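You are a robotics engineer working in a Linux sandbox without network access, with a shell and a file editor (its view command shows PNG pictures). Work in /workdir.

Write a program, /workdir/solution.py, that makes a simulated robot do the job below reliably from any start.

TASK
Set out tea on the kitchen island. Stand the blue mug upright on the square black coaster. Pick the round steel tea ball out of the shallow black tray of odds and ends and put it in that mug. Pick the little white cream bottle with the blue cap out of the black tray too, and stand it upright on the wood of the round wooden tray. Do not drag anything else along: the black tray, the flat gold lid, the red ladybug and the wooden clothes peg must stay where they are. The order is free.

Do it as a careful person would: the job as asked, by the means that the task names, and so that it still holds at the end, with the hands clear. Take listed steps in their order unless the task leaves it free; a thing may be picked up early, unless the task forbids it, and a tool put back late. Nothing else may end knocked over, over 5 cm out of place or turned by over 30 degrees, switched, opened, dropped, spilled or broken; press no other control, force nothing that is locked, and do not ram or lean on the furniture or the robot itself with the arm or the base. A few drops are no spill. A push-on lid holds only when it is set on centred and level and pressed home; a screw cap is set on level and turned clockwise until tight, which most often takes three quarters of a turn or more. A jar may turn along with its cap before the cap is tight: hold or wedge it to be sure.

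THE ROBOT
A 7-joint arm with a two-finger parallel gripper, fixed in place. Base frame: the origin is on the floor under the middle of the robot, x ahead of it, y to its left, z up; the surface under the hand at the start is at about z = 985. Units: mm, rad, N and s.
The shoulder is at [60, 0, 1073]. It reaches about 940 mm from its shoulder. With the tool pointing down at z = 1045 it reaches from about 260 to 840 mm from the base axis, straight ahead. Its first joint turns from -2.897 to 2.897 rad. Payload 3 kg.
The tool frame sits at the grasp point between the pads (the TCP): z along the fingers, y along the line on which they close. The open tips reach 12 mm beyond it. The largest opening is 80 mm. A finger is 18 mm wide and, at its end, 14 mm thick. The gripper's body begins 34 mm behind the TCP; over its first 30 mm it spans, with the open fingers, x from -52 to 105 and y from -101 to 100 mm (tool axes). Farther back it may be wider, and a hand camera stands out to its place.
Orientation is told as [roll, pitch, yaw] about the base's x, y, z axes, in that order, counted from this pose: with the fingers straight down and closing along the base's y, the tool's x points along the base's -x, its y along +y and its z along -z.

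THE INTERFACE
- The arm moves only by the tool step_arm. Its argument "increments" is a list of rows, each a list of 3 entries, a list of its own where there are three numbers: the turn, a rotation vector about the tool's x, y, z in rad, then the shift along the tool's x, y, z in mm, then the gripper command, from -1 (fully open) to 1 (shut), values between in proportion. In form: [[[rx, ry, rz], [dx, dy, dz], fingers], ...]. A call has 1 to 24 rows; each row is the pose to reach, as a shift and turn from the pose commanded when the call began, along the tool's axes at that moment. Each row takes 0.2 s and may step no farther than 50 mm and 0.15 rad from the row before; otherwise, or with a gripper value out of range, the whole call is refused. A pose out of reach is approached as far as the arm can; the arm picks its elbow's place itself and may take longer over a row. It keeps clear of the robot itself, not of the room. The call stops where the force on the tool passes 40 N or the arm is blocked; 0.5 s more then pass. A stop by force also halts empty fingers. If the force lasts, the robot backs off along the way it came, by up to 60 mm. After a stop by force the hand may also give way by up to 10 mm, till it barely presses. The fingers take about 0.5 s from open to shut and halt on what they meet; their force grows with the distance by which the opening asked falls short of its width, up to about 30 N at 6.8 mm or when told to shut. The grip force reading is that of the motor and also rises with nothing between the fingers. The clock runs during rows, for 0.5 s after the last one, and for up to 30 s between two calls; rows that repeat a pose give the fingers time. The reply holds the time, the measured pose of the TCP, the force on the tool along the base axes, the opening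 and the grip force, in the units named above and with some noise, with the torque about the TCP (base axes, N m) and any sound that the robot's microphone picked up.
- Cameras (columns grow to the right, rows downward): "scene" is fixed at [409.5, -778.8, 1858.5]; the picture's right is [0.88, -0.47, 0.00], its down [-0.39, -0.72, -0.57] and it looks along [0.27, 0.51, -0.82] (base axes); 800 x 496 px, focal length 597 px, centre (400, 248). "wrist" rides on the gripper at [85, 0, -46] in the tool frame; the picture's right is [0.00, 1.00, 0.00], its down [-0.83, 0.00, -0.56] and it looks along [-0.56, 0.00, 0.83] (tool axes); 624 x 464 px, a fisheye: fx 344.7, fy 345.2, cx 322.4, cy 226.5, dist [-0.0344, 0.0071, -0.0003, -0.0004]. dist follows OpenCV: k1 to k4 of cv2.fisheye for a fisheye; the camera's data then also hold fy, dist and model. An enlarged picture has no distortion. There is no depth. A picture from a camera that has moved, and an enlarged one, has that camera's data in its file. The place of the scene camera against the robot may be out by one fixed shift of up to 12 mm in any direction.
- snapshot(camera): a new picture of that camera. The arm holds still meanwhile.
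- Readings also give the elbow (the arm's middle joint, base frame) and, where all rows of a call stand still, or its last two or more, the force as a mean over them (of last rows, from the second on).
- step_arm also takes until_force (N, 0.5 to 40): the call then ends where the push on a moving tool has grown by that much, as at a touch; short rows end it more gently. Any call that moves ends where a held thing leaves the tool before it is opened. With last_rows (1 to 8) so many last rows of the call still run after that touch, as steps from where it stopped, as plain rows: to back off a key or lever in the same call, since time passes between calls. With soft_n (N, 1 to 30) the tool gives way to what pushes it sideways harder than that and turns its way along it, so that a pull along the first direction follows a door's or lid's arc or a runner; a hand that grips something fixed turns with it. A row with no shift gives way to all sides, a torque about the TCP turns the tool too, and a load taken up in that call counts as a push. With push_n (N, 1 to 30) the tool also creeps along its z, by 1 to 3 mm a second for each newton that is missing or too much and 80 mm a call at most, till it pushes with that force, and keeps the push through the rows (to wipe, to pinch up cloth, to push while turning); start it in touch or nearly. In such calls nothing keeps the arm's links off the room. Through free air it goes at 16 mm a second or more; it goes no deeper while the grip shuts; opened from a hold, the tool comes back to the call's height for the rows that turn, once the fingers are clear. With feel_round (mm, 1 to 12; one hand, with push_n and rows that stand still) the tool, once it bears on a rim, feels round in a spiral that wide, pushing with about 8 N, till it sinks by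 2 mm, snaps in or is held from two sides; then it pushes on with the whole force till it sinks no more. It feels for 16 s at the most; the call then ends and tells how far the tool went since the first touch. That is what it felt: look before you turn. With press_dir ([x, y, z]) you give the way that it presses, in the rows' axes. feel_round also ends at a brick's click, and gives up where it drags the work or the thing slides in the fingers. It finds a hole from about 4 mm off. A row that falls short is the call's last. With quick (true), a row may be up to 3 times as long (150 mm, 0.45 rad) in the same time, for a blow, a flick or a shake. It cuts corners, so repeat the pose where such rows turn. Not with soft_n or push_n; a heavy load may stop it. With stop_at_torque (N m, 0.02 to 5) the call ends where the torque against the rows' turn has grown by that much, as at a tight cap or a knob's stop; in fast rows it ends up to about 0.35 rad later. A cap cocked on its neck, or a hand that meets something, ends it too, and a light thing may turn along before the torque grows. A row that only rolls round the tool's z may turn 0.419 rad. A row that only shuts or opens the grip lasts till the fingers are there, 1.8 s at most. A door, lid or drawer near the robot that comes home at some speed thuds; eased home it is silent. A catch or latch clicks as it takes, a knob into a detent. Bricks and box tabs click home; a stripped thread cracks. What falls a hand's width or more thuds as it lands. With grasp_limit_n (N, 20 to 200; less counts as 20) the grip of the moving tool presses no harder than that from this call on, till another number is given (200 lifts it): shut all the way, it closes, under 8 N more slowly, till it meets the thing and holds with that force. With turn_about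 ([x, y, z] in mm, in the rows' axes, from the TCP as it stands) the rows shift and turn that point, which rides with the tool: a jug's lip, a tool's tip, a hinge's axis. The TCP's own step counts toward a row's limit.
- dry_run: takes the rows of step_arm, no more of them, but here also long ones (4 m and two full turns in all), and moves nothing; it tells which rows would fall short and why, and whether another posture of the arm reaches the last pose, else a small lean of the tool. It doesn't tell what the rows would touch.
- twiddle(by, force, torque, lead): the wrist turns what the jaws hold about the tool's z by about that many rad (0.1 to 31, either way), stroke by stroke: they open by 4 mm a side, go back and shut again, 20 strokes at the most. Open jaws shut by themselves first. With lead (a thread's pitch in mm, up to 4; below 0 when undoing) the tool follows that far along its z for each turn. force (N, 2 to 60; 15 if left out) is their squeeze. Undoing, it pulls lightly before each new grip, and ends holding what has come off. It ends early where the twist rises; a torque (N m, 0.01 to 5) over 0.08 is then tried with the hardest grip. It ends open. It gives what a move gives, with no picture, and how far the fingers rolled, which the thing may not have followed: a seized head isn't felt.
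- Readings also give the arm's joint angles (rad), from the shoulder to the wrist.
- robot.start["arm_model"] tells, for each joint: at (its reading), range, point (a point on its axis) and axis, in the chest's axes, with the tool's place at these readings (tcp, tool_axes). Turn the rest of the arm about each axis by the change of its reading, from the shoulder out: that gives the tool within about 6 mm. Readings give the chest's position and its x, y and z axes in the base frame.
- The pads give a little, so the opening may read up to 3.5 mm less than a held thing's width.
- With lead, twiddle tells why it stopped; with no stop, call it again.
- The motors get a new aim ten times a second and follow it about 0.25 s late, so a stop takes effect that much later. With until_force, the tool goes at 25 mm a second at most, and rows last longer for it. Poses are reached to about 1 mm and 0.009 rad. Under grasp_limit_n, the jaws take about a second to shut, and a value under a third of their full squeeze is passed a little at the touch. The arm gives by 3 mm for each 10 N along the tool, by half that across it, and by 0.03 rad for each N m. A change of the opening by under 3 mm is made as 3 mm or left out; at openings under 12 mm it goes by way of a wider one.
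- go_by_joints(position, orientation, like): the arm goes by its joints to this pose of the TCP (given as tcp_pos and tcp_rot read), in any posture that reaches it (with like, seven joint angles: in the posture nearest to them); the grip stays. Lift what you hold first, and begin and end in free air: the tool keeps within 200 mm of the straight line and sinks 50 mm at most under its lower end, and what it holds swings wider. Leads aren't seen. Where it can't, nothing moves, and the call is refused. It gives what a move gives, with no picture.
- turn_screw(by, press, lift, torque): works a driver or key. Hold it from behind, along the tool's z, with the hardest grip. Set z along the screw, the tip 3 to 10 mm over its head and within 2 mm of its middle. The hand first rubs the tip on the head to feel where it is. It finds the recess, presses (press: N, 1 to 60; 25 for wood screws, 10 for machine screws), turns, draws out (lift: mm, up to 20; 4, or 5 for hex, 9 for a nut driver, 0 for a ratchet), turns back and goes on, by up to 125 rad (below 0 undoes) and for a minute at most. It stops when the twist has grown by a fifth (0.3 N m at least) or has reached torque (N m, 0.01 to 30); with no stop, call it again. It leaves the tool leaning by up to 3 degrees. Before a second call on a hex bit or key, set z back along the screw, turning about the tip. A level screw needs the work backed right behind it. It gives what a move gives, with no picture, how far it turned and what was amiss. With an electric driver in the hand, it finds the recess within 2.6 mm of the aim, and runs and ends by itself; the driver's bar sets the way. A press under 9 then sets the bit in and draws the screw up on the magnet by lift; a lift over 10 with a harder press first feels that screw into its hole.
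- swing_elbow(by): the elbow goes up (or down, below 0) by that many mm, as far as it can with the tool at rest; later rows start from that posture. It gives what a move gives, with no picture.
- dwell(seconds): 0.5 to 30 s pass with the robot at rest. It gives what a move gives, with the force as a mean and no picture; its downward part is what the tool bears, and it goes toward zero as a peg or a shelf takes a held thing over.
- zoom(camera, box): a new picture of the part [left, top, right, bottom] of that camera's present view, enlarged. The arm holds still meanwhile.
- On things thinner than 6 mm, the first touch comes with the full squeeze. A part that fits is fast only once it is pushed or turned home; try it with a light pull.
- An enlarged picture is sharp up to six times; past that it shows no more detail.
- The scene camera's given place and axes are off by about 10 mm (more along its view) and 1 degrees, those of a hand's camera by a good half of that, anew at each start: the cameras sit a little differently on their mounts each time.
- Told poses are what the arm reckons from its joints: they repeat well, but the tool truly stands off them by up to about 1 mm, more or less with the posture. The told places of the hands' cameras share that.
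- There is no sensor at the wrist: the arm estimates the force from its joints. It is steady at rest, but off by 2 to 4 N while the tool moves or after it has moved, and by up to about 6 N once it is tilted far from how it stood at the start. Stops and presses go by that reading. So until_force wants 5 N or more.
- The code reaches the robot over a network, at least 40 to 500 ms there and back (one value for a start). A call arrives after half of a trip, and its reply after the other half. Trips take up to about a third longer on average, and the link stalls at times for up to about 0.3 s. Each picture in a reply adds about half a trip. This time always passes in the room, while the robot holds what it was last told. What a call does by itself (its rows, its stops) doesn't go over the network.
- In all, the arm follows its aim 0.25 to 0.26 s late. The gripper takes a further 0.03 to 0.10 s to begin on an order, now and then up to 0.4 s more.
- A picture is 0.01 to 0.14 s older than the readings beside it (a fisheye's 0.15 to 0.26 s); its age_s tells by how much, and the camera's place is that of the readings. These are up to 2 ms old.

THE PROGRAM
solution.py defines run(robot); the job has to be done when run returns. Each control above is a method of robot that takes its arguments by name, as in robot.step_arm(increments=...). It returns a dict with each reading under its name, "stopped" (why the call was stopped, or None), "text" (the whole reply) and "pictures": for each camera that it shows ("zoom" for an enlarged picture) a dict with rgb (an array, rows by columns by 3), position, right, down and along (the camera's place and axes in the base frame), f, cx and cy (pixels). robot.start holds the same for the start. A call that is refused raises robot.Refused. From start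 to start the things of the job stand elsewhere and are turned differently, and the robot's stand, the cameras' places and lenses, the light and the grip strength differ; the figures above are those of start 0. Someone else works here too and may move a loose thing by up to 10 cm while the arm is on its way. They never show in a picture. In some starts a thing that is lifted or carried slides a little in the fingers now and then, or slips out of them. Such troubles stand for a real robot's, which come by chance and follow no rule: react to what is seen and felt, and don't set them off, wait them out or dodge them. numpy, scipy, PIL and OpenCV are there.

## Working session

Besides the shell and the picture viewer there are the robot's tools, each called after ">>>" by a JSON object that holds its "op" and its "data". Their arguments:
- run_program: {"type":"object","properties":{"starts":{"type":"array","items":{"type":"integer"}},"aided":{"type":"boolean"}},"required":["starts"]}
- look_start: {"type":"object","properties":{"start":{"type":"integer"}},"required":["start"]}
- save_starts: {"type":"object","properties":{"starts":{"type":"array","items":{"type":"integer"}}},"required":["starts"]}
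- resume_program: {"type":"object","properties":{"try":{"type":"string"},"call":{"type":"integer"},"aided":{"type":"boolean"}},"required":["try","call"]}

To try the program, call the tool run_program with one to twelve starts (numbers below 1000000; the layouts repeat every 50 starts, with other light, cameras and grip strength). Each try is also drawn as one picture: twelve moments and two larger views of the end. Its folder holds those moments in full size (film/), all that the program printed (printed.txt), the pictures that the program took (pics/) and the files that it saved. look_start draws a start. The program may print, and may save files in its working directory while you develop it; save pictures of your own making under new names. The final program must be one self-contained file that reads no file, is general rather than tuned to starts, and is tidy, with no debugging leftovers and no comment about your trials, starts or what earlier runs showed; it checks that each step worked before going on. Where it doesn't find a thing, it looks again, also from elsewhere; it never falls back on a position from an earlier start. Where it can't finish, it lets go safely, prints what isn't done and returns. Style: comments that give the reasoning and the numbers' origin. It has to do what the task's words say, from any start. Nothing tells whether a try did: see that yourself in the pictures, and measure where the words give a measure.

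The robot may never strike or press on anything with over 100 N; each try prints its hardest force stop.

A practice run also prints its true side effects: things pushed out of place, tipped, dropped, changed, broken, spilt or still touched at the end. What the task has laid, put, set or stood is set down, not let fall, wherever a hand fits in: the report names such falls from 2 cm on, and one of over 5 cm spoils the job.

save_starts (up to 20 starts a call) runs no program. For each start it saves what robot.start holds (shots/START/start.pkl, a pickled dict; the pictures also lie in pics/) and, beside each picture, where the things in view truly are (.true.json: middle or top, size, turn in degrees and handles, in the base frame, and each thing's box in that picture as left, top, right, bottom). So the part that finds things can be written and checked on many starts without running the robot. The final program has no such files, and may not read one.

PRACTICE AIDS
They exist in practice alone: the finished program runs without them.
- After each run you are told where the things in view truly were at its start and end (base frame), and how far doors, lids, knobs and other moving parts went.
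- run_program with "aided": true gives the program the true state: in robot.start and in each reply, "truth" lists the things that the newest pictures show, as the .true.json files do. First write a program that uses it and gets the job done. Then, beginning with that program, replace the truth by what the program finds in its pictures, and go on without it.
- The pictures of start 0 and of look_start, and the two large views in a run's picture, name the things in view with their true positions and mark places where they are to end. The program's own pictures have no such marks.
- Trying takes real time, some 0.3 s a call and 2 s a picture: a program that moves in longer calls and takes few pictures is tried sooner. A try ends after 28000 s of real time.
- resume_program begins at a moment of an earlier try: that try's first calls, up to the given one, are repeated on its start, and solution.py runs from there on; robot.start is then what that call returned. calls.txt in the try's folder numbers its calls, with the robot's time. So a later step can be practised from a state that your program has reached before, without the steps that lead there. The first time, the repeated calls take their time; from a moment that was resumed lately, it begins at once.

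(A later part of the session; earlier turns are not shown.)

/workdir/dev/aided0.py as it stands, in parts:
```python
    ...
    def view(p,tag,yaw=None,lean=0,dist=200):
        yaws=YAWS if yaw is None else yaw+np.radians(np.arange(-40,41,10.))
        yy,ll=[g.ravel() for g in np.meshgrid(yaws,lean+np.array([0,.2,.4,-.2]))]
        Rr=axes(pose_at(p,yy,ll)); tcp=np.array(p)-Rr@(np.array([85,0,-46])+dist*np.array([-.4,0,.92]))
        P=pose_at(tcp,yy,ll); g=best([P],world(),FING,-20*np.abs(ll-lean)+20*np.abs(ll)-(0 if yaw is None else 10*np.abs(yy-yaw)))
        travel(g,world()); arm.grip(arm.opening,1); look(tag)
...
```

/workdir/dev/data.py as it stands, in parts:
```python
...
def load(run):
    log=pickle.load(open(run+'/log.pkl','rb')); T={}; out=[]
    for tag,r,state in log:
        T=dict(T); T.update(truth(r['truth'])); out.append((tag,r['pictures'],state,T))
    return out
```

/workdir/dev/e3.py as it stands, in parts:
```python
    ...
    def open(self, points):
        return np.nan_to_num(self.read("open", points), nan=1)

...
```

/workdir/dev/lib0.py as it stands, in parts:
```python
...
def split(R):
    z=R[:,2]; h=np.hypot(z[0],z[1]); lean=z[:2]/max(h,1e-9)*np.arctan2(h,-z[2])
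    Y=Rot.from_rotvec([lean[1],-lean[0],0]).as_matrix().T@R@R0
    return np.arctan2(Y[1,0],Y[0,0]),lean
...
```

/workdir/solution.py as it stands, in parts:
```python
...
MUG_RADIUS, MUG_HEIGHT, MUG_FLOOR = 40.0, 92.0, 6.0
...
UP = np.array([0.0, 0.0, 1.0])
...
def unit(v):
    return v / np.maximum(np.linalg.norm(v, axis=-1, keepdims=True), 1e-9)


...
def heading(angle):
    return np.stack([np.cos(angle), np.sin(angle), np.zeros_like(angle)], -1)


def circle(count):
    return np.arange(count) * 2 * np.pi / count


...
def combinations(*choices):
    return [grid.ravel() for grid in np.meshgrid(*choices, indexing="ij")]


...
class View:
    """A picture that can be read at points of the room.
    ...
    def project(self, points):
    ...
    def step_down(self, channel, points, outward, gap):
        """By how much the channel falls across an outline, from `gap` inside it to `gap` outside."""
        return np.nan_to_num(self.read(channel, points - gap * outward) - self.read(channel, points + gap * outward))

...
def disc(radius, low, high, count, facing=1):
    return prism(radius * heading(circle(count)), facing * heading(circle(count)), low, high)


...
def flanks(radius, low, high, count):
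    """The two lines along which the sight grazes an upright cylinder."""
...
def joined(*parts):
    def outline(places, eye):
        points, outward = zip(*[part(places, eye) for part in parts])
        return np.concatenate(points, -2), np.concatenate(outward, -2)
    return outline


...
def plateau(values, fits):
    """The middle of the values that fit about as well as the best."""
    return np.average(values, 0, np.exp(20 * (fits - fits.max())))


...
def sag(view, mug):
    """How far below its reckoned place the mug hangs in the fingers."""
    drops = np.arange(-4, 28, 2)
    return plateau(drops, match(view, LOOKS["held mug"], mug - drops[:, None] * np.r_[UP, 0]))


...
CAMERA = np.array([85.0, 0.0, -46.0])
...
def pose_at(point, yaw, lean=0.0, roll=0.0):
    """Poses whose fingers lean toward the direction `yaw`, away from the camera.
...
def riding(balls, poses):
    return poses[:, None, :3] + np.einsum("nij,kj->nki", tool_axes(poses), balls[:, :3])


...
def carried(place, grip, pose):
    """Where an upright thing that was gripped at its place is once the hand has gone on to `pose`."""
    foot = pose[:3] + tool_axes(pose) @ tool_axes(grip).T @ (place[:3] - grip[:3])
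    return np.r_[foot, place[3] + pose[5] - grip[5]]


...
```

View /workdir/dev/m1.png

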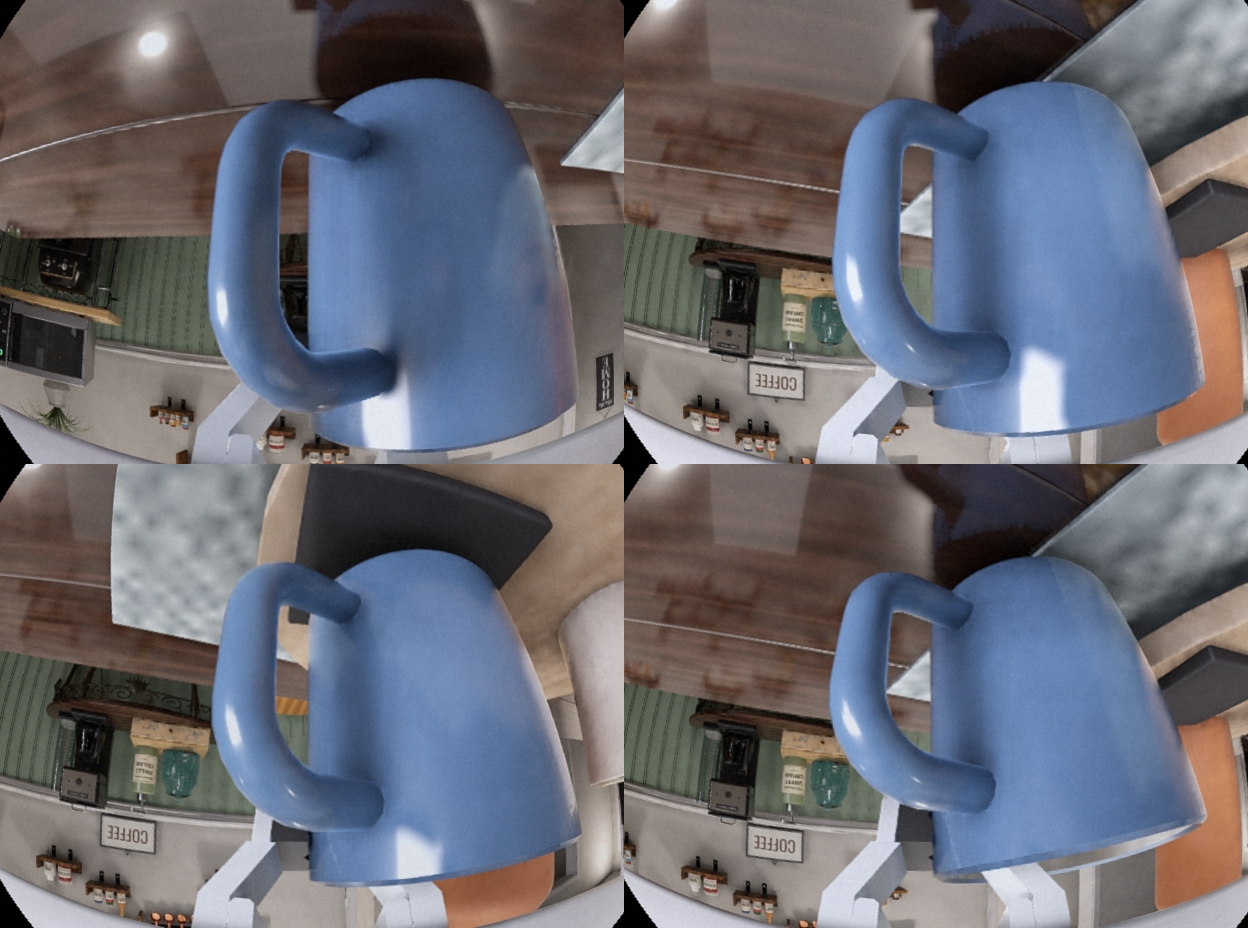

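```bash
cd /workdir/dev; cat > t_sag2.py <<'EOF'
import sys, pickle, json, glob, numpy as np, cv2
sys.path.insert(0,'/workdir'); import solution as S
from solution import *
np.set_printoptions(suppress=True, precision=1, linewidth=170)
def pose_of(pic):
    A=np.array([pic[k] for k in('right','down','along')],float)      # camera axes in base
    C=np.array([[0,1,0],[-0.83,0,-0.56],[-0.56,0,0.83]]); C=C/np.linalg.norm(C,axis=1,keepdims=True)
    return A.T@C, np.array(pic['position'],float)
data=[]
for d in sorted(glob.glob('/workdir/runs/0[23]*')):
    try: log=pickle.load(open(d+'/log.pkl','rb')); mv=pickle.load(open(d+'/moves.pkl','rb'))
    except Exception: continue
    grips=[(r['time_s'],p0,r) for p0,k,r in mv if not np.any([i[1] for i in k['increments']]) and k['increments'][0][2]==1 and 3<r['gripper_width']<11]
    for i,(tag,pic,T,mount,cast,at) in enumerate(log):
        if tag!='set_mug<achieve<run': continue
        R,eye=pose_of(pic); tcp=eye-R@CAMERA
        ends=[(np.linalg.norm(np.array(r['tcp_pos'])-tcp),r) for p0,k,r in mv]
        r=min(ends,key=lambda e:e[0]+1e-6*e[1]['time_s'])[1]
        g=[g for g in grips if g[0]<r['time_s']]
        if not g: continue
        pick=g[-1][1]; roll,pitch,yaw=r['tcp_rot']; pose=pose_at(r['tcp_pos'],yaw,-pitch,roll)
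        data.append(dict(name=d[-12:]+'#%d'%i,pic=pic,cast=cast,mount=mount,mug=at['mug'],pick=pick,pose=pose,T=T['mug'],w=r['gripper_width'],w0=g[-1][2]['gripper_width']))
# failing picture
j=json.load(open('/workdir/runs/030_start310/pics/101_wrist.json')); j['rgb']=cv2.imread('/workdir/runs/030_start310/pics/101_wrist.png')[...,::-1].copy()
e=dict([x for x in data if '310' in x['name']][0]); R0,eye0=pose_of(e['pic']); 
e.update(name='FAIL', pic=dict(e['pic'],rgb=j['rgb'])); data.append(e)
pickle.dump(data,open('sagdata.pkl','wb'))
for e in data:
    v=View(e['pic'],e['cast'],e['mount']); m=carried(e['mug'],e['pick'],e['pose'])
    print(e['name'],'lean %3.0f'%-np.degrees(e['pick'][4]),'true drop %5.1f tilt %2d'%(m[2]-e['T'][2],e['T'][4]),'sag %5.1f'%sag(v,m),e['w0'],e['w'])
EOF
python t_sag2.py
```

```text
/023_start15#25 lean  20 true drop  13.7 tilt  6 sag   1.2 5.9 5.3
/023_start16#27 lean -30 true drop   3.7 tilt  2 sag  -2.3 6.0 6.0
/023_start54#23 lean  20 true drop   4.8 tilt  2 sag  -0.2 5.2 5.2
/023_start58#23 lean  10 true drop   3.1 tilt  2 sag   2.0 5.8 5.8
/023_start60#24 lean  34 true drop  18.4 tilt  3 sag   9.7 6.5 6.2
/023_start63#23 lean  20 true drop   2.2 tilt  1 sag  -0.1 6.2 6.1
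024_start100#23 lean  20 true drop   3.4 tilt  2 sag  -3.0 6.2 6.1
024_start101#23 lean  27 true drop   6.1 tilt  3 sag   1.0 5.9 5.8
024_start103#36 lean  20 true drop   2.3 tilt  2 sag  -2.5 6.2 6.2
024_start105#25 lean  20 true drop   5.3 tilt  2 sag  -2.7 6.2 6.2
024_start107#23 lean  20 true drop  10.4 tilt  5 sag   1.9 6.0 5.5
024_start109#23 lean  34 true drop   2.1 tilt  1 sag  -1.7 6.5 6.5
024_start110#23 lean  34 true drop   3.3 tilt  2 sag  -2.8 6.3 6.1
024_start112#23 lean  20 true drop   8.9 tilt  4 sag  -1.4 6.3 5.7
024_start114#29 lean  20 true drop  12.3 tilt  7 sag   0.2 5.5 4.8
024_start114#36 lean  27 true drop   4.6 tilt  2 sag  -1.8 6.2 6.2
024_start116#23 lean -30 true drop   2.8 tilt  1 sag  -3.2 5.9 5.9
024_start117#23 lean  20 true drop   2.1 tilt  1 sag  -2.0 5.9 5.9
027_start110#25 lean  34 true drop   2.8 tilt  2 sag  -1.8 6.3 6.1
027_start114#23 lean  20 true drop   2.3 tilt  1 sag  -2.6 5.8 5.5
027_start116#49 lean -30 true drop   2.8 tilt  2 sag  -3.7 5.9 5.9
027_start119#23 lean  40 true drop   3.8 tilt  2 sag  -0.4 6.3 6.3
027_start152#23 lean  20 true drop   8.3 tilt  4 sag  -0.5 5.4 5.4
027_start154#23 lean  20 true drop   2.8 tilt  2 sag  -2.4 5.3 5.2
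027_start156#37 lean  20 true drop   3.4 tilt  2 sag  -2.4 5.6 5.6
027_start162#23 lean  20 true drop   4.2 tilt  2 sag   0.5 6.2 5.9
029_start103#25 lean  20 true drop   3.0 tilt  2 sag  -2.6 6.2 6.2
029_start116#31 lean -30 true drop   2.8 tilt  1 sag  -3.1 5.9 5.9
029_start156#23 lean  20 true drop   4.1 tilt  2 sag  -2.0 5.6 5.6
029_start157#26 lean  20 true drop   2.9 tilt  2 sag  -0.7 6.1 5.8
029_start201#23 lean  27 true drop   5.2 tilt  3 sag  -1.3 5.4 5.4
029_start202#27 lean  20 true drop   8.3 tilt  3 sag  -0.5 5.8 5.4
029_start205#37 lean  20 true drop   4.3 tilt  2 sag  -3.1 6.3 5.9
029_start207#23 lean  20 true drop   2.9 tilt  2 sag  -0.8 6.0 5.9
029_start211#25 lean  20 true drop   2.3 tilt  2 sag  -3.0 5.6 5.6
029_start213#23 lean  20 true drop   8.2 tilt  3 sag   0.9 6.4 5.7
029_start215#32 lean  20 true drop   3.3 tilt  1 sag  -1.9 6.0 6.0
029_start218#23 lean  40 true drop   3.0 tilt  2 sag  -0.9 6.3 6.3
031_start310#31 lean  34 true drop   9.8 tilt  5 sag  -1.8 6.1 6.0
031_start310#38 lean  34 true drop   3.5 tilt  2 sag   2.5 6.1 6.1
FAIL lean  34 true drop   9.8 tilt  5 sag   1.5 6.1 6.0
```

```bash
cd /workdir/dev; cat > t_sag3.py <<'EOF'
import sys, pickle, numpy as np, cv2
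sys.path.insert(0,'/workdir')
from solution import *
np.set_printoptions(suppress=True, precision=1, linewidth=170)
def sag2(view, mug, pinch, draw=None):
    facing = np.arctan2(*(view.eye - mug[:3])[1::-1])
    arc = heading(facing + np.linspace(-0.9, 0.9, 12))
    sides, sideways = flanks(MUG_RADIUS, 15, 85, 8)(mug, view.eye)
    points = np.vstack([sides, mug[:3] + 38 * arc + UP, mug[:3] + 39 * arc + MUG_HEIGHT * UP])
    outward = np.vstack([sideways, np.repeat([-UP, UP], 12, 0)])
    drops, tilts = combinations(np.arange(-4, 24), np.radians(np.arange(-3, 18)))
    turns = Rotation.from_rotvec(tilts[:, None] * unit(np.cross(UP, mug[:3] - pinch))).as_matrix()
    moved = pinch + np.einsum("nij,kj->nki", turns, points - pinch) - drops[:, None, None] * UP
    fits = np.clip(view.step_down("blue", moved, outward, 2.5) / 0.15, -0.5, 1).mean(1)
    if draw is not None:
        for p in view.project(moved[fits.argmax()]): cv2.circle(draw,tuple(int(x) for x in p),2,(0,255,255),-1)
    return plateau(np.c_[drops, np.degrees(tilts), drops + 2*MUG_RADIUS*np.sin(tilts)], fits), fits.max()
data=pickle.load(open('sagdata.pkl','rb')); ims=[]; rows=[]
for e in data:
    v=View(e['pic'],e['cast'],e['mount']); m=carried(e['mug'],e['pick'],e['pose']); im=e['pic']['rgb'][...,::-1].copy()
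    s,f=sag2(v,m,e['pose'][:3],im); ims.append(cv2.resize(im,(312,232)))
    rows.append((m[2]-e['T'][2],e['name'],'lean %3.0f'%-np.degrees(e['pick'][4]),'tilt %2d'%e['T'][4],s,round(f,2)))
for r in sorted(rows,key=lambda r:r[0]): print('%5.1f'%r[0],*r[1:])
idx=[0,1,3,4,10,14,22,31,34,37,38,40]
cv2.imwrite('m1.png',np.vstack([np.hstack([ims[i] for i in idx[k:k+4]]) for k in (0,4,8)]))
EOF
python t_sag3.py
```

```text
  2.1 024_start117#23 lean  20 tilt  1 [-0.4  0.3  0.1] 0.75
  2.1 024_start109#23 lean  34 tilt  1 [-2.3  0.6 -1.4] 0.99
  2.2 /023_start63#23 lean  20 tilt  1 [2.5 3.6 7.6] 0.47
  2.3 029_start211#25 lean  20 tilt  2 [-2.   2.1  1. ] 0.79
  2.3 027_start114#23 lean  20 tilt  1 [-1.1  2.   1.7] 0.76
  2.3 024_start103#36 lean  20 tilt  2 [-1.   1.2  0.7] 0.78
  2.8 027_start116#49 lean -30 tilt  2 [5.3 2.3 8.5] 0.42
  2.8 027_start154#23 lean  20 tilt  2 [-0.8  1.2  0.9] 0.76
  2.8 024_start116#23 lean -30 tilt  1 [ 6.1  3.3 10.7] 0.38
  2.8 029_start116#31 lean -30 tilt  1 [5.6 3.2 9.9] 0.38
  2.8 027_start110#25 lean  34 tilt  2 [-2.   1.9  0.6] 0.98
  2.9 029_start207#23 lean  20 tilt  2 [-1.1  1.1  0.4] 0.7
  2.9 029_start157#26 lean  20 tilt  2 [1.1 1.1 2.6] 0.59
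  3.0 029_start218#23 lean  40 tilt  2 [-0.3 -0.1 -0.5] 0.79
  3.0 029_start103#25 lean  20 tilt  2 [-1.8  2.   1. ] 0.78
  3.1 /023_start58#23 lean  10 tilt  2 [-1.4  2.9  2.7] 0.68
  3.3 029_start215#32 lean  20 tilt  1 [-1.2  0.9  0. ] 0.77
  3.3 024_start110#23 lean  34 tilt  2 [-2.2  2.4  1.1] 0.97
  3.4 027_start156#37 lean  20 tilt  2 [-1.3  2.8  2.7] 0.86
  3.4 024_start100#23 lean  20 tilt  2 [-0.4  0.1 -0.3] 0.84
  3.5 031_start310#38 lean  34 tilt  2 [-1.3  3.4  3.4] 0.72
  3.7 /023_start16#27 lean -30 tilt  2 [5.5 0.9 6.7] 0.4
  3.8 027_start119#23 lean  40 tilt  2 [-2.2  1.6  0.1] 0.9
  4.1 029_start156#23 lean  20 tilt  2 [-0.6  1.7  1.7] 0.86
  4.2 027_start162#23 lean  20 tilt  2 [2.2 0.4 2.8] 0.74
  4.3 029_start205#37 lean  20 tilt  2 [-1.7  2.2  1.5] 0.82
  4.6 024_start114#36 lean  27 tilt  2 [-0.5  0.6  0.3] 0.84
  4.8 /023_start54#23 lean  20 tilt  2 [0.6 0.6 1.5] 0.71
  5.2 029_start201#23 lean  27 tilt  3 [-0.9  1.6  1.3] 0.72
  5.3 024_start105#25 lean  20 tilt  2 [-1.   1.6  1.3] 0.76
  6.1 024_start101#23 lean  27 tilt  3 [-2.1  3.1  2.1] 0.92
  8.2 029_start213#23 lean  20 tilt  3 [ 0.   7.8 10.9] 0.59
  8.3 027_start152#23 lean  20 tilt  4 [-2.   3.9  3.5] 0.74
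  8.3 029_start202#27 lean  20 tilt  3 [-0.7  3.6  4.3] 0.81
  8.9 024_start112#23 lean  20 tilt  4 [-0.3  2.7  3.4] 0.81
  9.8 031_start310#31 lean  34 tilt  5 [0.8 3.3 5.4] 0.75
  9.8 FAIL lean  34 tilt  5 [ 7.3  5.1 14.4] 0.5
 10.4 024_start107#23 lean  20 tilt  5 [ 4.2 -1.2  2.4] 0.76
 12.3 024_start114#29 lean  20 tilt  7 [3.1 0.2 3.4] 0.68
 13.7 /023_start15#25 lean  20 tilt  6 [ 4.1 -0.7  3.2] 0.81
 18.4 /023_start60#24 lean  34 tilt  3 [15.1 -2.5 11.7] 0.91
```

View /workdir/dev/m1.png

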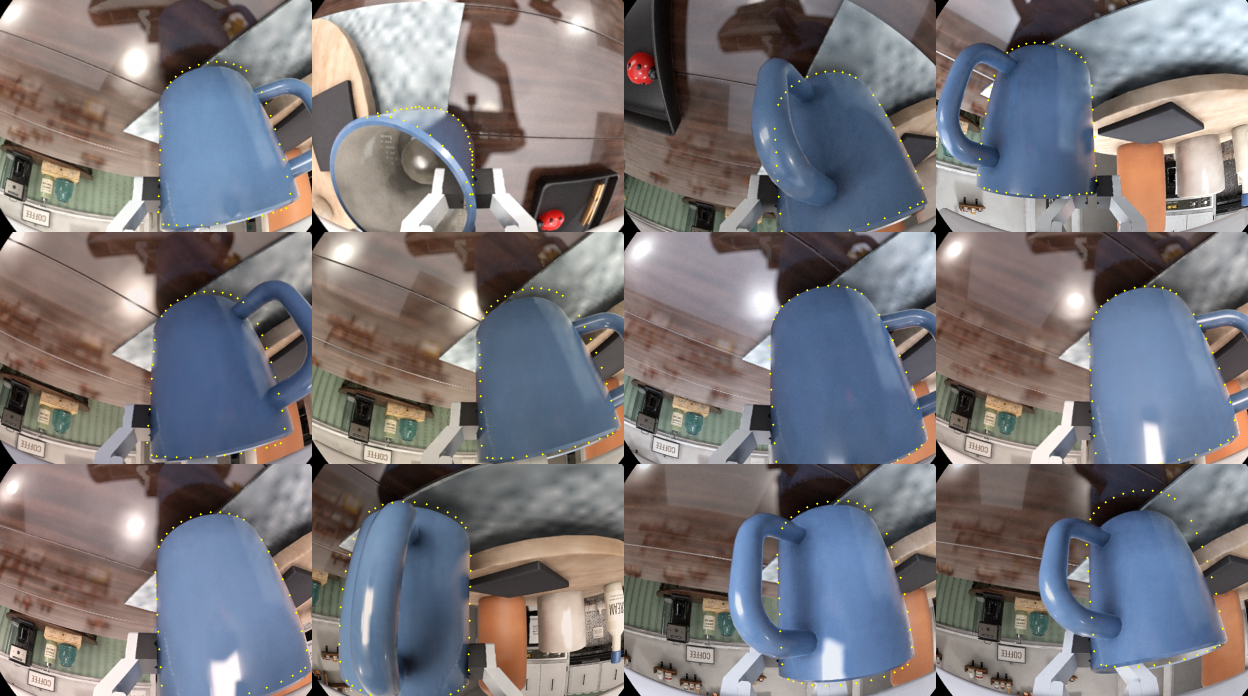

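```bash
cd /workdir/dev; cat > t_sag3.py <<'EOF'
import sys, pickle, numpy as np, cv2
sys.path.insert(0,'/workdir')
from solution import *
np.set_printoptions(suppress=True, precision=1, linewidth=170)
def sag2(view, mug, pinch, draw=None):
    outline = joined(disc(38.5, 1, MUG_HEIGHT, 32), flanks(MUG_RADIUS, 15, 85, 8), prism_rim)
    points, outward = outline(mug, view.eye)
    drops, about_x, about_y = combinations(np.arange(-4, 22, 2), *[np.radians(np.arange(-16, 17, 2))] * 2)
    turns = Rotation.from_rotvec(np.c_[about_x, about_y, 0 * drops]).as_matrix()
    moved = pinch + np.einsum("nij,kj->nki", turns, points - pinch) - drops[:, None, None] * UP
    fits = np.clip(view.step_down("blue", moved, outward, 2) / 0.15, -0.5, 1).mean(1)
    if draw is not None:
        for p in view.project(moved[fits.argmax()]): cv2.circle(draw,tuple(int(x) for x in p),3,(0,255,255),-1)
    d,ax,ay=plateau(np.c_[drops, np.degrees(about_x), np.degrees(about_y)], 2*fits)
    return np.r_[d,np.hypot(ax,ay), np.linalg.norm(plateau(moved,2*fits)-points,axis=1).mean(), np.linalg.norm(plateau(moved,2*fits)-points,axis=1).max()], fits.max()
def prism_rim(mug, eye):
    facing = np.arctan2(*(eye - mug[:3])[1::-1])
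    arc = heading(facing + np.linspace(-1, 1, 12))
    return mug[:3] + 39 * arc + MUG_HEIGHT * UP, np.tile(UP,(12,1))
data=pickle.load(open('sagdata.pkl','rb')); ims=[]; rows=[]
for e in data:
    v=View(e['pic'],e['cast'],e['mount']); m=carried(e['mug'],e['pick'],e['pose']); im=e['pic']['rgb'][...,::-1].copy()
    s,f=sag2(v,m,e['pose'][:3],im); ims.append(cv2.resize(im,(312,232)))
    rows.append((m[2]-e['T'][2],e['name'],'lean %3.0f'%-np.degrees(e['pick'][4]),'tilt %2d'%e['T'][4],s,round(f,2)))
for r in sorted(rows,key=lambda r:r[0]): print('%5.1f'%r[0],*r[1:])
idx=[0,1,3,4,10,14,22,31,34,37,38,40]
cv2.imwrite('m1.png',np.vstack([np.hstack([ims[i] for i in idx[k:k+4]]) for k in (0,4,8)]))
EOF
python t_sag3.py; python - <<'EOF'
import pickle
mv=pickle.load(open('/workdir/runs/031_start310/moves.pkl','rb'))
print([(r['time_s'],r['gripper_width'],r['finger_force']) for p,k,r in mv if 211<r['time_s']<223])
EOF
```

```text
  2.1 024_start117#23 lean  20 tilt  1 [ 5.   5.5  6.5 10.2] 0.49
  2.1 024_start109#23 lean  34 tilt  1 [-2.5  1.7  2.7  3.8] 0.59
  2.2 /023_start63#23 lean  20 tilt  1 [11.   9.4 10.8 16.7] 0.38
  2.3 029_start211#25 lean  20 tilt  2 [-2.2  2.3  1.9  3.5] 0.47
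  2.3 027_start114#23 lean  20 tilt  1 [-1.2  0.9  1.2  1.8] 0.55
  2.3 024_start103#36 lean  20 tilt  2 [-0.6  2.5  1.8  3.3] 0.55
  2.8 027_start116#49 lean -30 tilt  2 [-3.2  0.7  3.2  3.7] 0.5
  2.8 027_start154#23 lean  20 tilt  2 [-0.9  0.9  0.8  1.5] 0.53
  2.8 024_start116#23 lean -30 tilt  1 [-2.9  3.2  4.1  6.7] 0.46
  2.8 029_start116#31 lean -30 tilt  1 [-3.1  1.2  3.   4. ] 0.49
  2.8 027_start110#25 lean  34 tilt  2 [-2.7  1.9  2.1  3.9] 0.63
  2.9 029_start207#23 lean  20 tilt  2 [ 6.3  6.3  7.8 11.8] 0.47
  2.9 029_start157#26 lean  20 tilt  2 [10.2  7.7 11.6 16.4] 0.42
  3.0 029_start218#23 lean  40 tilt  2 [1.5 3.1 2.5 5. ] 0.58
  3.0 029_start103#25 lean  20 tilt  2 [1.1 4.7 4.2 7.4] 0.52
  3.1 /023_start58#23 lean  10 tilt  2 [-1.6  3.2  2.5  4. ] 0.56
  3.3 029_start215#32 lean  20 tilt  1 [-2.   0.8  2.5  3.2] 0.53
  3.3 024_start110#23 lean  34 tilt  2 [-2.7  2.7  2.4  4.6] 0.58
  3.4 027_start156#37 lean  20 tilt  2 [-0.8  2.4  1.8  3.1] 0.72
  3.4 024_start100#23 lean  20 tilt  2 [-1.3  2.3  2.3  3.7] 0.64
  3.5 031_start310#38 lean  34 tilt  2 [-1.5  2.8  2.1  4.2] 0.5
  3.7 /023_start16#27 lean -30 tilt  2 [-1.2  2.9  2.2  3.9] 0.52
  3.8 027_start119#23 lean  40 tilt  2 [0.1 3.8 2.9 5.9] 0.58
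  4.1 029_start156#23 lean  20 tilt  2 [-0.3  3.1  2.2  4. ] 0.75
  4.2 027_start162#23 lean  20 tilt  2 [ 8.7  4.5  8.9 11.5] 0.5
  4.3 029_start205#37 lean  20 tilt  2 [-2.4  1.6  2.   3.3] 0.57
  4.6 024_start114#36 lean  27 tilt  2 [1.  1.8 1.6 2.9] 0.56
  4.8 /023_start54#23 lean  20 tilt  2 [ 7.3  5.7  8.2 11.7] 0.48
  5.2 029_start201#23 lean  27 tilt  3 [2.1 3.3 3.8 6.3] 0.47
  5.3 024_start105#25 lean  20 tilt  2 [1.  3.4 2.9 5.2] 0.52
  6.1 024_start101#23 lean  27 tilt  3 [-2.2  2.6  2.1  4.1] 0.6
  8.2 029_start213#23 lean  20 tilt  3 [2.3 2.5 4.2 6.2] 0.44
  8.3 027_start152#23 lean  20 tilt  4 [-0.1  4.5  3.9  7.1] 0.5
  8.3 029_start202#27 lean  20 tilt  3 [-1.1  3.1  2.4  4.3] 0.55
  8.9 024_start112#23 lean  20 tilt  4 [-1.1  4.5  3.5  6.1] 0.71
  9.8 031_start310#31 lean  34 tilt  5 [-2.4 11.2  8.1 15.8] 0.59
  9.8 FAIL lean  34 tilt  5 [ 2.4 14.7 11.9 23.3] 0.82
 10.4 024_start107#23 lean  20 tilt  5 [3.1 3.9 4.5 7.2] 0.9
 12.3 024_start114#29 lean  20 tilt  7 [1.9 4.3 3.7 6.7] 0.86
 13.7 /023_start15#25 lean  20 tilt  6 [2.7 4.7 4.8 8.1] 0.89
 18.4 /023_start60#24 lean  34 tilt  3 [15.4  6.9 13.1 17.9] 0.8
[(211.9, 26.2, 0.1), (213.3, 6.1, 42.7), (214.5, 6.1, 43.2), (217.1, 6.0, 43.1), (219.7, 5.8, 43.1), (221.9, 5.8, 42.7), (222.9, 5.8, 42.6)]
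```

View /workdir/dev/m1.png

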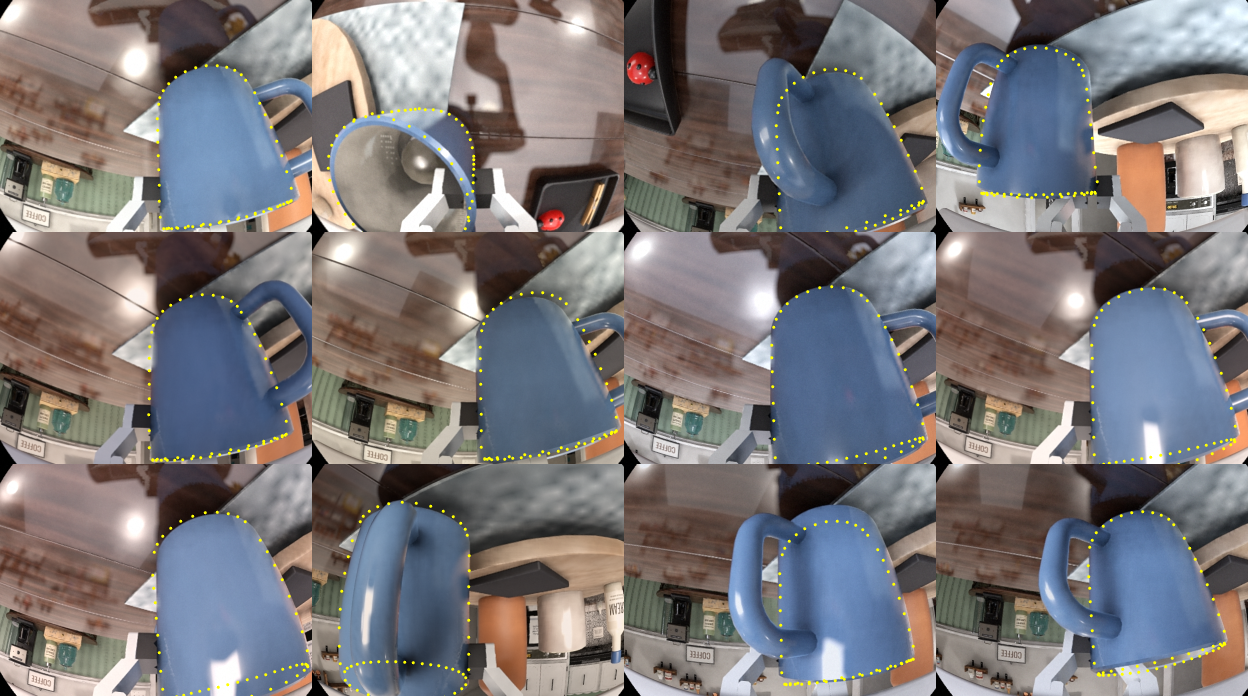

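```bash
cd /workdir/runs; for d in 023_* 024_* 027_* 029_* 031_*; do [ -f $d/out.txt ] && awk -v d=$d '/REL.*mug lifted/{s=d" "$6" L:"$8" "; sub(/.*\[/,"["); s=s $0; m=""} /~ mug/{m=$0; sub(/.*z/,"z",m)} /^#.* set_mug<achieve<run/{s=s" | stop "m} /REL.*mug hover/{w=$8; sub(/.*\[/,"["); print s" | H:"w" "$0; s=""} /Trouble.*(mug|left the tool)/{print d, $0}' $d/out.txt; done | cut -c1-150
```

```text
023_start15 20 L:5.8 [ 4. -3.  0.] tilt 2 | stop z 991.0 tilt 6 | H:5.3 [ 2. -2.  7.] tilt 6
023_start16 -30 L:6.0 [-1.  3.  1.] tilt 2 | stop z 1001.0 tilt 2 | H:6.0 [-2.  3.  0.] tilt 2
023_start54 20 L:5.2 [ 1. -1.  1.] tilt 3 | stop z 1002.0 tilt 2 | H:5.2 [ 1. -1.  1.] tilt 3
023_start58 10 L:5.8 [-0. -3.  0.] tilt 2 | stop z 1004.0 tilt 2 | H:5.8 [ 0. -3.  0.] tilt 2
023_start60 34 L:6.2 [1. 1. 1.] tilt 2 | stop z 987.0 tilt 3 | H:6.2 [10. -1. 17.] tilt 2
023_start63 20 L:6.1 [ 1. -3. -0.] tilt 2 | stop z 1003.0 tilt 1 | H:6.1 [ 2. -3.  1.] tilt 2
024_start100 20 L:6.1 [ 2. -1.  1.] tilt 2 | stop z 1001.0 tilt 2 | H:6.1 [ 3. -1.  1.] tilt 2
024_start101 27 L:5.8 [ 2. -3.  2.] tilt 3 | stop z 998.0 tilt 3 | H:5.8 [ 2. -3.  3.] tilt 3
024_start103 20 L:6.2 [ 0. -0.  2.] tilt 2 | stop z 1001.0 tilt 2 | H:6.2 [ 1. -0.  2.] tilt 2
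024_start105 Trouble: the arm was stopped: stopped in row 5: the held thing left the tool; the commanded pose is now the measured one
024_start105 20 L:6.2 [ 1. -1.  2.] tilt 2 | stop z 999.0 tilt 2 | H:6.2 [ 1. -2.  2.] tilt 2
024_start107 20 L:6.0 [ 0. -1.  1.] tilt 2 | stop z 994.0 tilt 5 | H:5.5 [ 0. -1.  6.] tilt 5
024_start109 34 L:6.5 [1. 0. 1.] tilt 2 | stop z 1001.0 tilt 1 | H:6.5 [ 1. -0.  1.] tilt 2
024_start110 34 L:6.1 [2. 3. 1.] tilt 2 | stop z 1001.0 tilt 2 | H:6.1 [1. 3. 1.] tilt 2
024_start112 20 L:6.1 [-1. -3.  1.] tilt 2 | stop z 995.0 tilt 4 | H:5.7 [ 0. -3.  5.] tilt 3
024_start114 Trouble: the arm was stopped: stopped in row 13: the held thing left the tool; the commanded pose is now the measured one
024_start114 20 L:5.5 [ 0. -3.  2.] tilt 2 | stop z 994.0 tilt 7 | H:4.8 [-4. -2.  5.] tilt 7
024_start114 27 L:6.2 [-1. -2.  3.] tilt 2 | stop z 1038.0 tilt 2 | H:6.2 [-0. -2.  2.] tilt 1
024_start116 -30 L:5.9 [-1.  2.  1.] tilt 2 | stop z 1003.0 tilt 1 | H:5.9 [-1.  2.  0.] tilt 2
024_start117 20 L:5.9 [ 0. -1.  1.] tilt 2 | stop z 1003.0 tilt 1 | H:5.9 [ 1. -1.  2.] tilt 2
027_start110 34 L:6.1 [1. 2. 3.] tilt 2 | stop z 1001.0 tilt 2 | H:6.1 [-0.  3.  2.] tilt 2
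027_start114 20 L:5.5 [ 1. -3.  1.] tilt 2 | stop z 1003.0 tilt 1 | H:5.5 [ 1. -3.  2.] tilt 2
027_start116 -30 L:5.9 [-2.  1.  1.] tilt 2 | stop z 1001.0 tilt 2 | H:5.9 [-2.  2.  1.] tilt 2
027_start119 40 L:6.3 [2. 2. 1.] tilt 2 | stop z 999.0 tilt 2 | H:6.3 [1. 2. 2.] tilt 2
027_start152 20 L:5.4 [ 0. -3.  3.] tilt 4 | stop z 996.0 tilt 4 | H:5.4 [ 0. -2.  3.] tilt 4
027_start154 20 L:5.2 [ 0. -1.  1.] tilt 2 | stop z 1002.0 tilt 2 | H:5.2 [ 1. -1.  1.] tilt 2
027_start156 Trouble: the arm was stopped: stopped in row 5: the held thing left the tool; the commanded pose is now the measured one
027_start156 Trouble: the arm was stopped: stopped in row 5: the held thing left the tool; the commanded pose is now the measured one
027_start156 20 L:5.6 [ 0. -3.  2.] tilt 3 | stop z 1002.0 tilt 2 | H:5.6 [ 1. -3.  2.] tilt 2
027_start162 20 L:5.9 [ 3. -2.  1.] tilt 2 | stop z 999.0 tilt 2 | H:5.7 [ 4. -1.  2.] tilt 2
029_start103 20 L:6.2 [-1. -1.  1.] tilt 2 | stop z 1002.0 tilt 2 | H:6.2 [-0. -1.  1.] tilt 2
029_start116 -30 L:5.9 [-1.  1.  1.] tilt 2 | stop z 1003.0 tilt 1 | H:5.9 [-1.  1.  0.] tilt 2
029_start156 20 L:5.6 [ 0. -3.  1.] tilt 2 | stop z 999.0 tilt 2 | H:5.6 [-0. -3.  1.] tilt 2
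029_start157 20 L:5.8 [-0. -1.  1.] tilt 2 | stop z 1002.0 tilt 2 | H:5.8 [ 1. -1.  1.] tilt 1
029_start201 27 L:5.4 [ 2. -1.  2.] tilt 2 | stop z 999.0 tilt 3 | H:5.4 [ 1. -1.  1.] tilt 2
029_start202 20 L:5.4 [ 1. -3.  2.] tilt 4 | stop z 997.0 tilt 3 | H:5.4 [ 1. -3.  3.] tilt 4
029_start205 Trouble: the arm was stopped: stopped in row 5: the held thing left the tool; the commanded pose is now the measured one
029_start205 Trouble: the arm was stopped: stopped in row 5: the held thing left the tool; the commanded pose is now the measured one
029_start205 Trouble: the arm was stopped: stopped in row 6: the held thing left the tool; the commanded pose is now the measured one
029_start205 20 L:6.3 [ 1. -2.  1.] tilt 2 | stop z 1001.0 tilt 2 | H:5.9 [ 2. -3.  5.] tilt 3
029_start207 20 L:5.9 [ 2. -2.  2.] tilt 2 | stop z 1003.0 tilt 2 | H:5.9 [ 0. -2.  1.] tilt 2
029_start211 20 L:5.6 [ 0. -2.  1.] tilt 2 | stop z 1004.0 tilt 2 | H:5.6 [ 1. -3.  1.] tilt 2
029_start213 20 L:5.7 [ 3. -1.  5.] tilt 3 | stop z 997.0 tilt 3 | H:5.7 [ 3. -0.  4.] tilt 3
029_start215 20 L:6.0 [ 3. -2. -0.] tilt 2 | stop z 1002.0 tilt 1 | H:6.0 [ 3. -1. -0.] tilt 2
029_start218 40 L:6.3 [-1. -0.  2.] tilt 2 | stop z 1001.0 tilt 2 | H:6.3 [-1.  0.  2.] tilt 1
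031_start310 34 L:6.1 [ 0. -1.  1.] tilt 2 | stop z 995.0 tilt 5 | H:5.8 [-1. -2.  8.] tilt 8
031_start310 34 L:6.1 [ 1. -2.  1.] tilt 2 | stop z 1040.0 tilt 2 | H:6.1 [ 2. -3.  0.] tilt 2
```

```bash
cd /workdir/dev; cat > t_sag4.py <<'EOF'
import sys, pickle, glob, numpy as np, cv2
sys.path.insert(0,'/workdir')
from solution import *
np.set_printoptions(suppress=True, precision=1, linewidth=170)
data=pickle.load(open('sagdata.pkl','rb'))
import os
if not os.path.exists('sagdata2.pkl'):
    for e in data:
        nm=e['name'] if e['name']!='FAIL' else '031_start310#31'
        d,i=nm.strip('/').split('#'); log=pickle.load(open('/workdir/runs/'+d+'/log.pkl','rb'))
        assert log[int(i)-1][0]=='lifted'; e['ref']=log[int(i)-1][1]
    pickle.dump(data,open('sagdata2.pkl','wb'))
data=pickle.load(open('sagdata2.pkl','rb'))
def blue_edges(view):
    blue=cv2.GaussianBlur(view.channels["blue"],(0,0),2)
    mask=(blue>0.5*np.percentile(blue,97)).astype(np.uint8)
    return cv2.morphologyEx(mask, cv2.MORPH_GRADIENT, np.ones((2,2),np.uint8))>0
def drift(a,b):
    ea,eb=blue_edges(a),blue_edges(b)
    return np.percentile(cv2.distanceTransform((~eb).astype(np.uint8),cv2.DIST_L2,3)[ea],[25,35,50,65]),ea,eb
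rows=[];ims=[]
for e in data:
    a,b=View(e['ref'],e['cast'],e['mount']),View(e['pic'],e['cast'],e['mount']); m=carried(e['mug'],e['pick'],e['pose'])
    s,ea,eb=drift(a,b); im=e['pic']['rgb'][...,::-1].copy()//2; im[ea]=(0,255,255); im[eb]=(0,0,255); ims.append(cv2.resize(im,(312,232),interpolation=cv2.INTER_AREA))
    rows.append((m[2]-e['T'][2],e['name'],'lean %3.0f'%-np.degrees(e['pick'][4]),'tilt %2d'%e['T'][4],s))
for r in sorted(rows,key=lambda r:r[0]): print('%5.1f'%r[0],*r[1:])
idx=[0,1,3,4,10,14,22,31,34,37,38,40]
cv2.imwrite('m1.png',np.vstack([np.hstack([ims[i] for i in idx[k:k+4]]) for k in (0,4,8)]))
EOF
python t_sag4.py
```

```text
  2.1 024_start117#23 lean  20 tilt  1 [0.  1.  1.  1.4]
  2.1 024_start109#23 lean  34 tilt  1 [0.  0.  1.  1.4]
  2.2 /023_start63#23 lean  20 tilt  1 [0.  0.  1.  1.4]
  2.3 029_start211#25 lean  20 tilt  2 [0.  1.  1.  3.7]
  2.3 027_start114#23 lean  20 tilt  1 [1.  1.  1.4 2.7]
  2.3 024_start103#36 lean  20 tilt  2 [0.  1.  1.  1.4]
  2.8 027_start116#49 lean -30 tilt  2 [0. 0. 1. 1.]
  2.8 027_start154#23 lean  20 tilt  2 [0. 0. 1. 1.]
  2.8 024_start116#23 lean -30 tilt  1 [0. 0. 1. 1.]
  2.8 029_start116#31 lean -30 tilt  1 [0. 0. 1. 1.]
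  2.8 027_start110#25 lean  34 tilt  2 [0.  1.  1.  1.9]
  2.9 029_start207#23 lean  20 tilt  2 [0.  0.  1.  1.4]
  2.9 029_start157#26 lean  20 tilt  2 [0.  1.  1.  2.7]
  3.0 029_start218#23 lean  40 tilt  2 [1.  1.  1.4 4.2]
  3.0 029_start103#25 lean  20 tilt  2 [1.  1.  1.  1.4]
  3.1 /023_start58#23 lean  10 tilt  2 [0.  0.  1.  1.9]
  3.3 029_start215#32 lean  20 tilt  1 [0. 0. 1. 1.]
  3.3 024_start110#23 lean  34 tilt  2 [0.  1.  1.  1.9]
  3.4 027_start156#37 lean  20 tilt  2 [0.  1.  1.  2.7]
  3.4 024_start100#23 lean  20 tilt  2 [0.  1.  1.  1.4]
  3.5 031_start310#38 lean  34 tilt  2 [0. 0. 0. 0.]
  3.7 /023_start16#27 lean -30 tilt  2 [0. 0. 1. 1.]
  3.8 027_start119#23 lean  40 tilt  2 [1.  1.  1.4 2.3]
  4.1 029_start156#23 lean  20 tilt  2 [0.  1.  1.  2.7]
  4.2 027_start162#23 lean  20 tilt  2 [1.  1.4 2.7 3.7]
  4.3 029_start205#37 lean  20 tilt  2 [0.  1.  1.  1.4]
  4.6 024_start114#36 lean  27 tilt  2 [0. 0. 0. 0.]
  4.8 /023_start54#23 lean  20 tilt  2 [1.  1.  1.4 2.3]
  5.2 029_start201#23 lean  27 tilt  3 [1.  1.  1.9 2.7]
  5.3 024_start105#25 lean  20 tilt  2 [0.  1.  1.  2.3]
  6.1 024_start101#23 lean  27 tilt  3 [1.  1.  1.4 2.3]
  8.2 029_start213#23 lean  20 tilt  3 [0.  1.  1.  1.4]
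  8.3 027_start152#23 lean  20 tilt  4 [0. 1. 1. 1.]
  8.3 029_start202#27 lean  20 tilt  3 [0. 0. 1. 1.]
  8.9 024_start112#23 lean  20 tilt  4 [1.9 2.9 4.6 7.1]
  9.8 031_start310#31 lean  34 tilt  5 [1.4 2.3 4.2 7.9]
  9.8 FAIL lean  34 tilt  5 [ 5.2  8.1 13.3 18.8]
 10.4 024_start107#23 lean  20 tilt  5 [1.  1.9 3.7 5.5]
 12.3 024_start114#29 lean  20 tilt  7 [ 1.9  3.8  7.9 11.5]
 13.7 /023_start15#25 lean  20 tilt  6 [1.  1.9 4.8 7.8]
 18.4 /023_start60#24 lean  34 tilt  3 [ 4.2  7.1 12.8 20.1]
```

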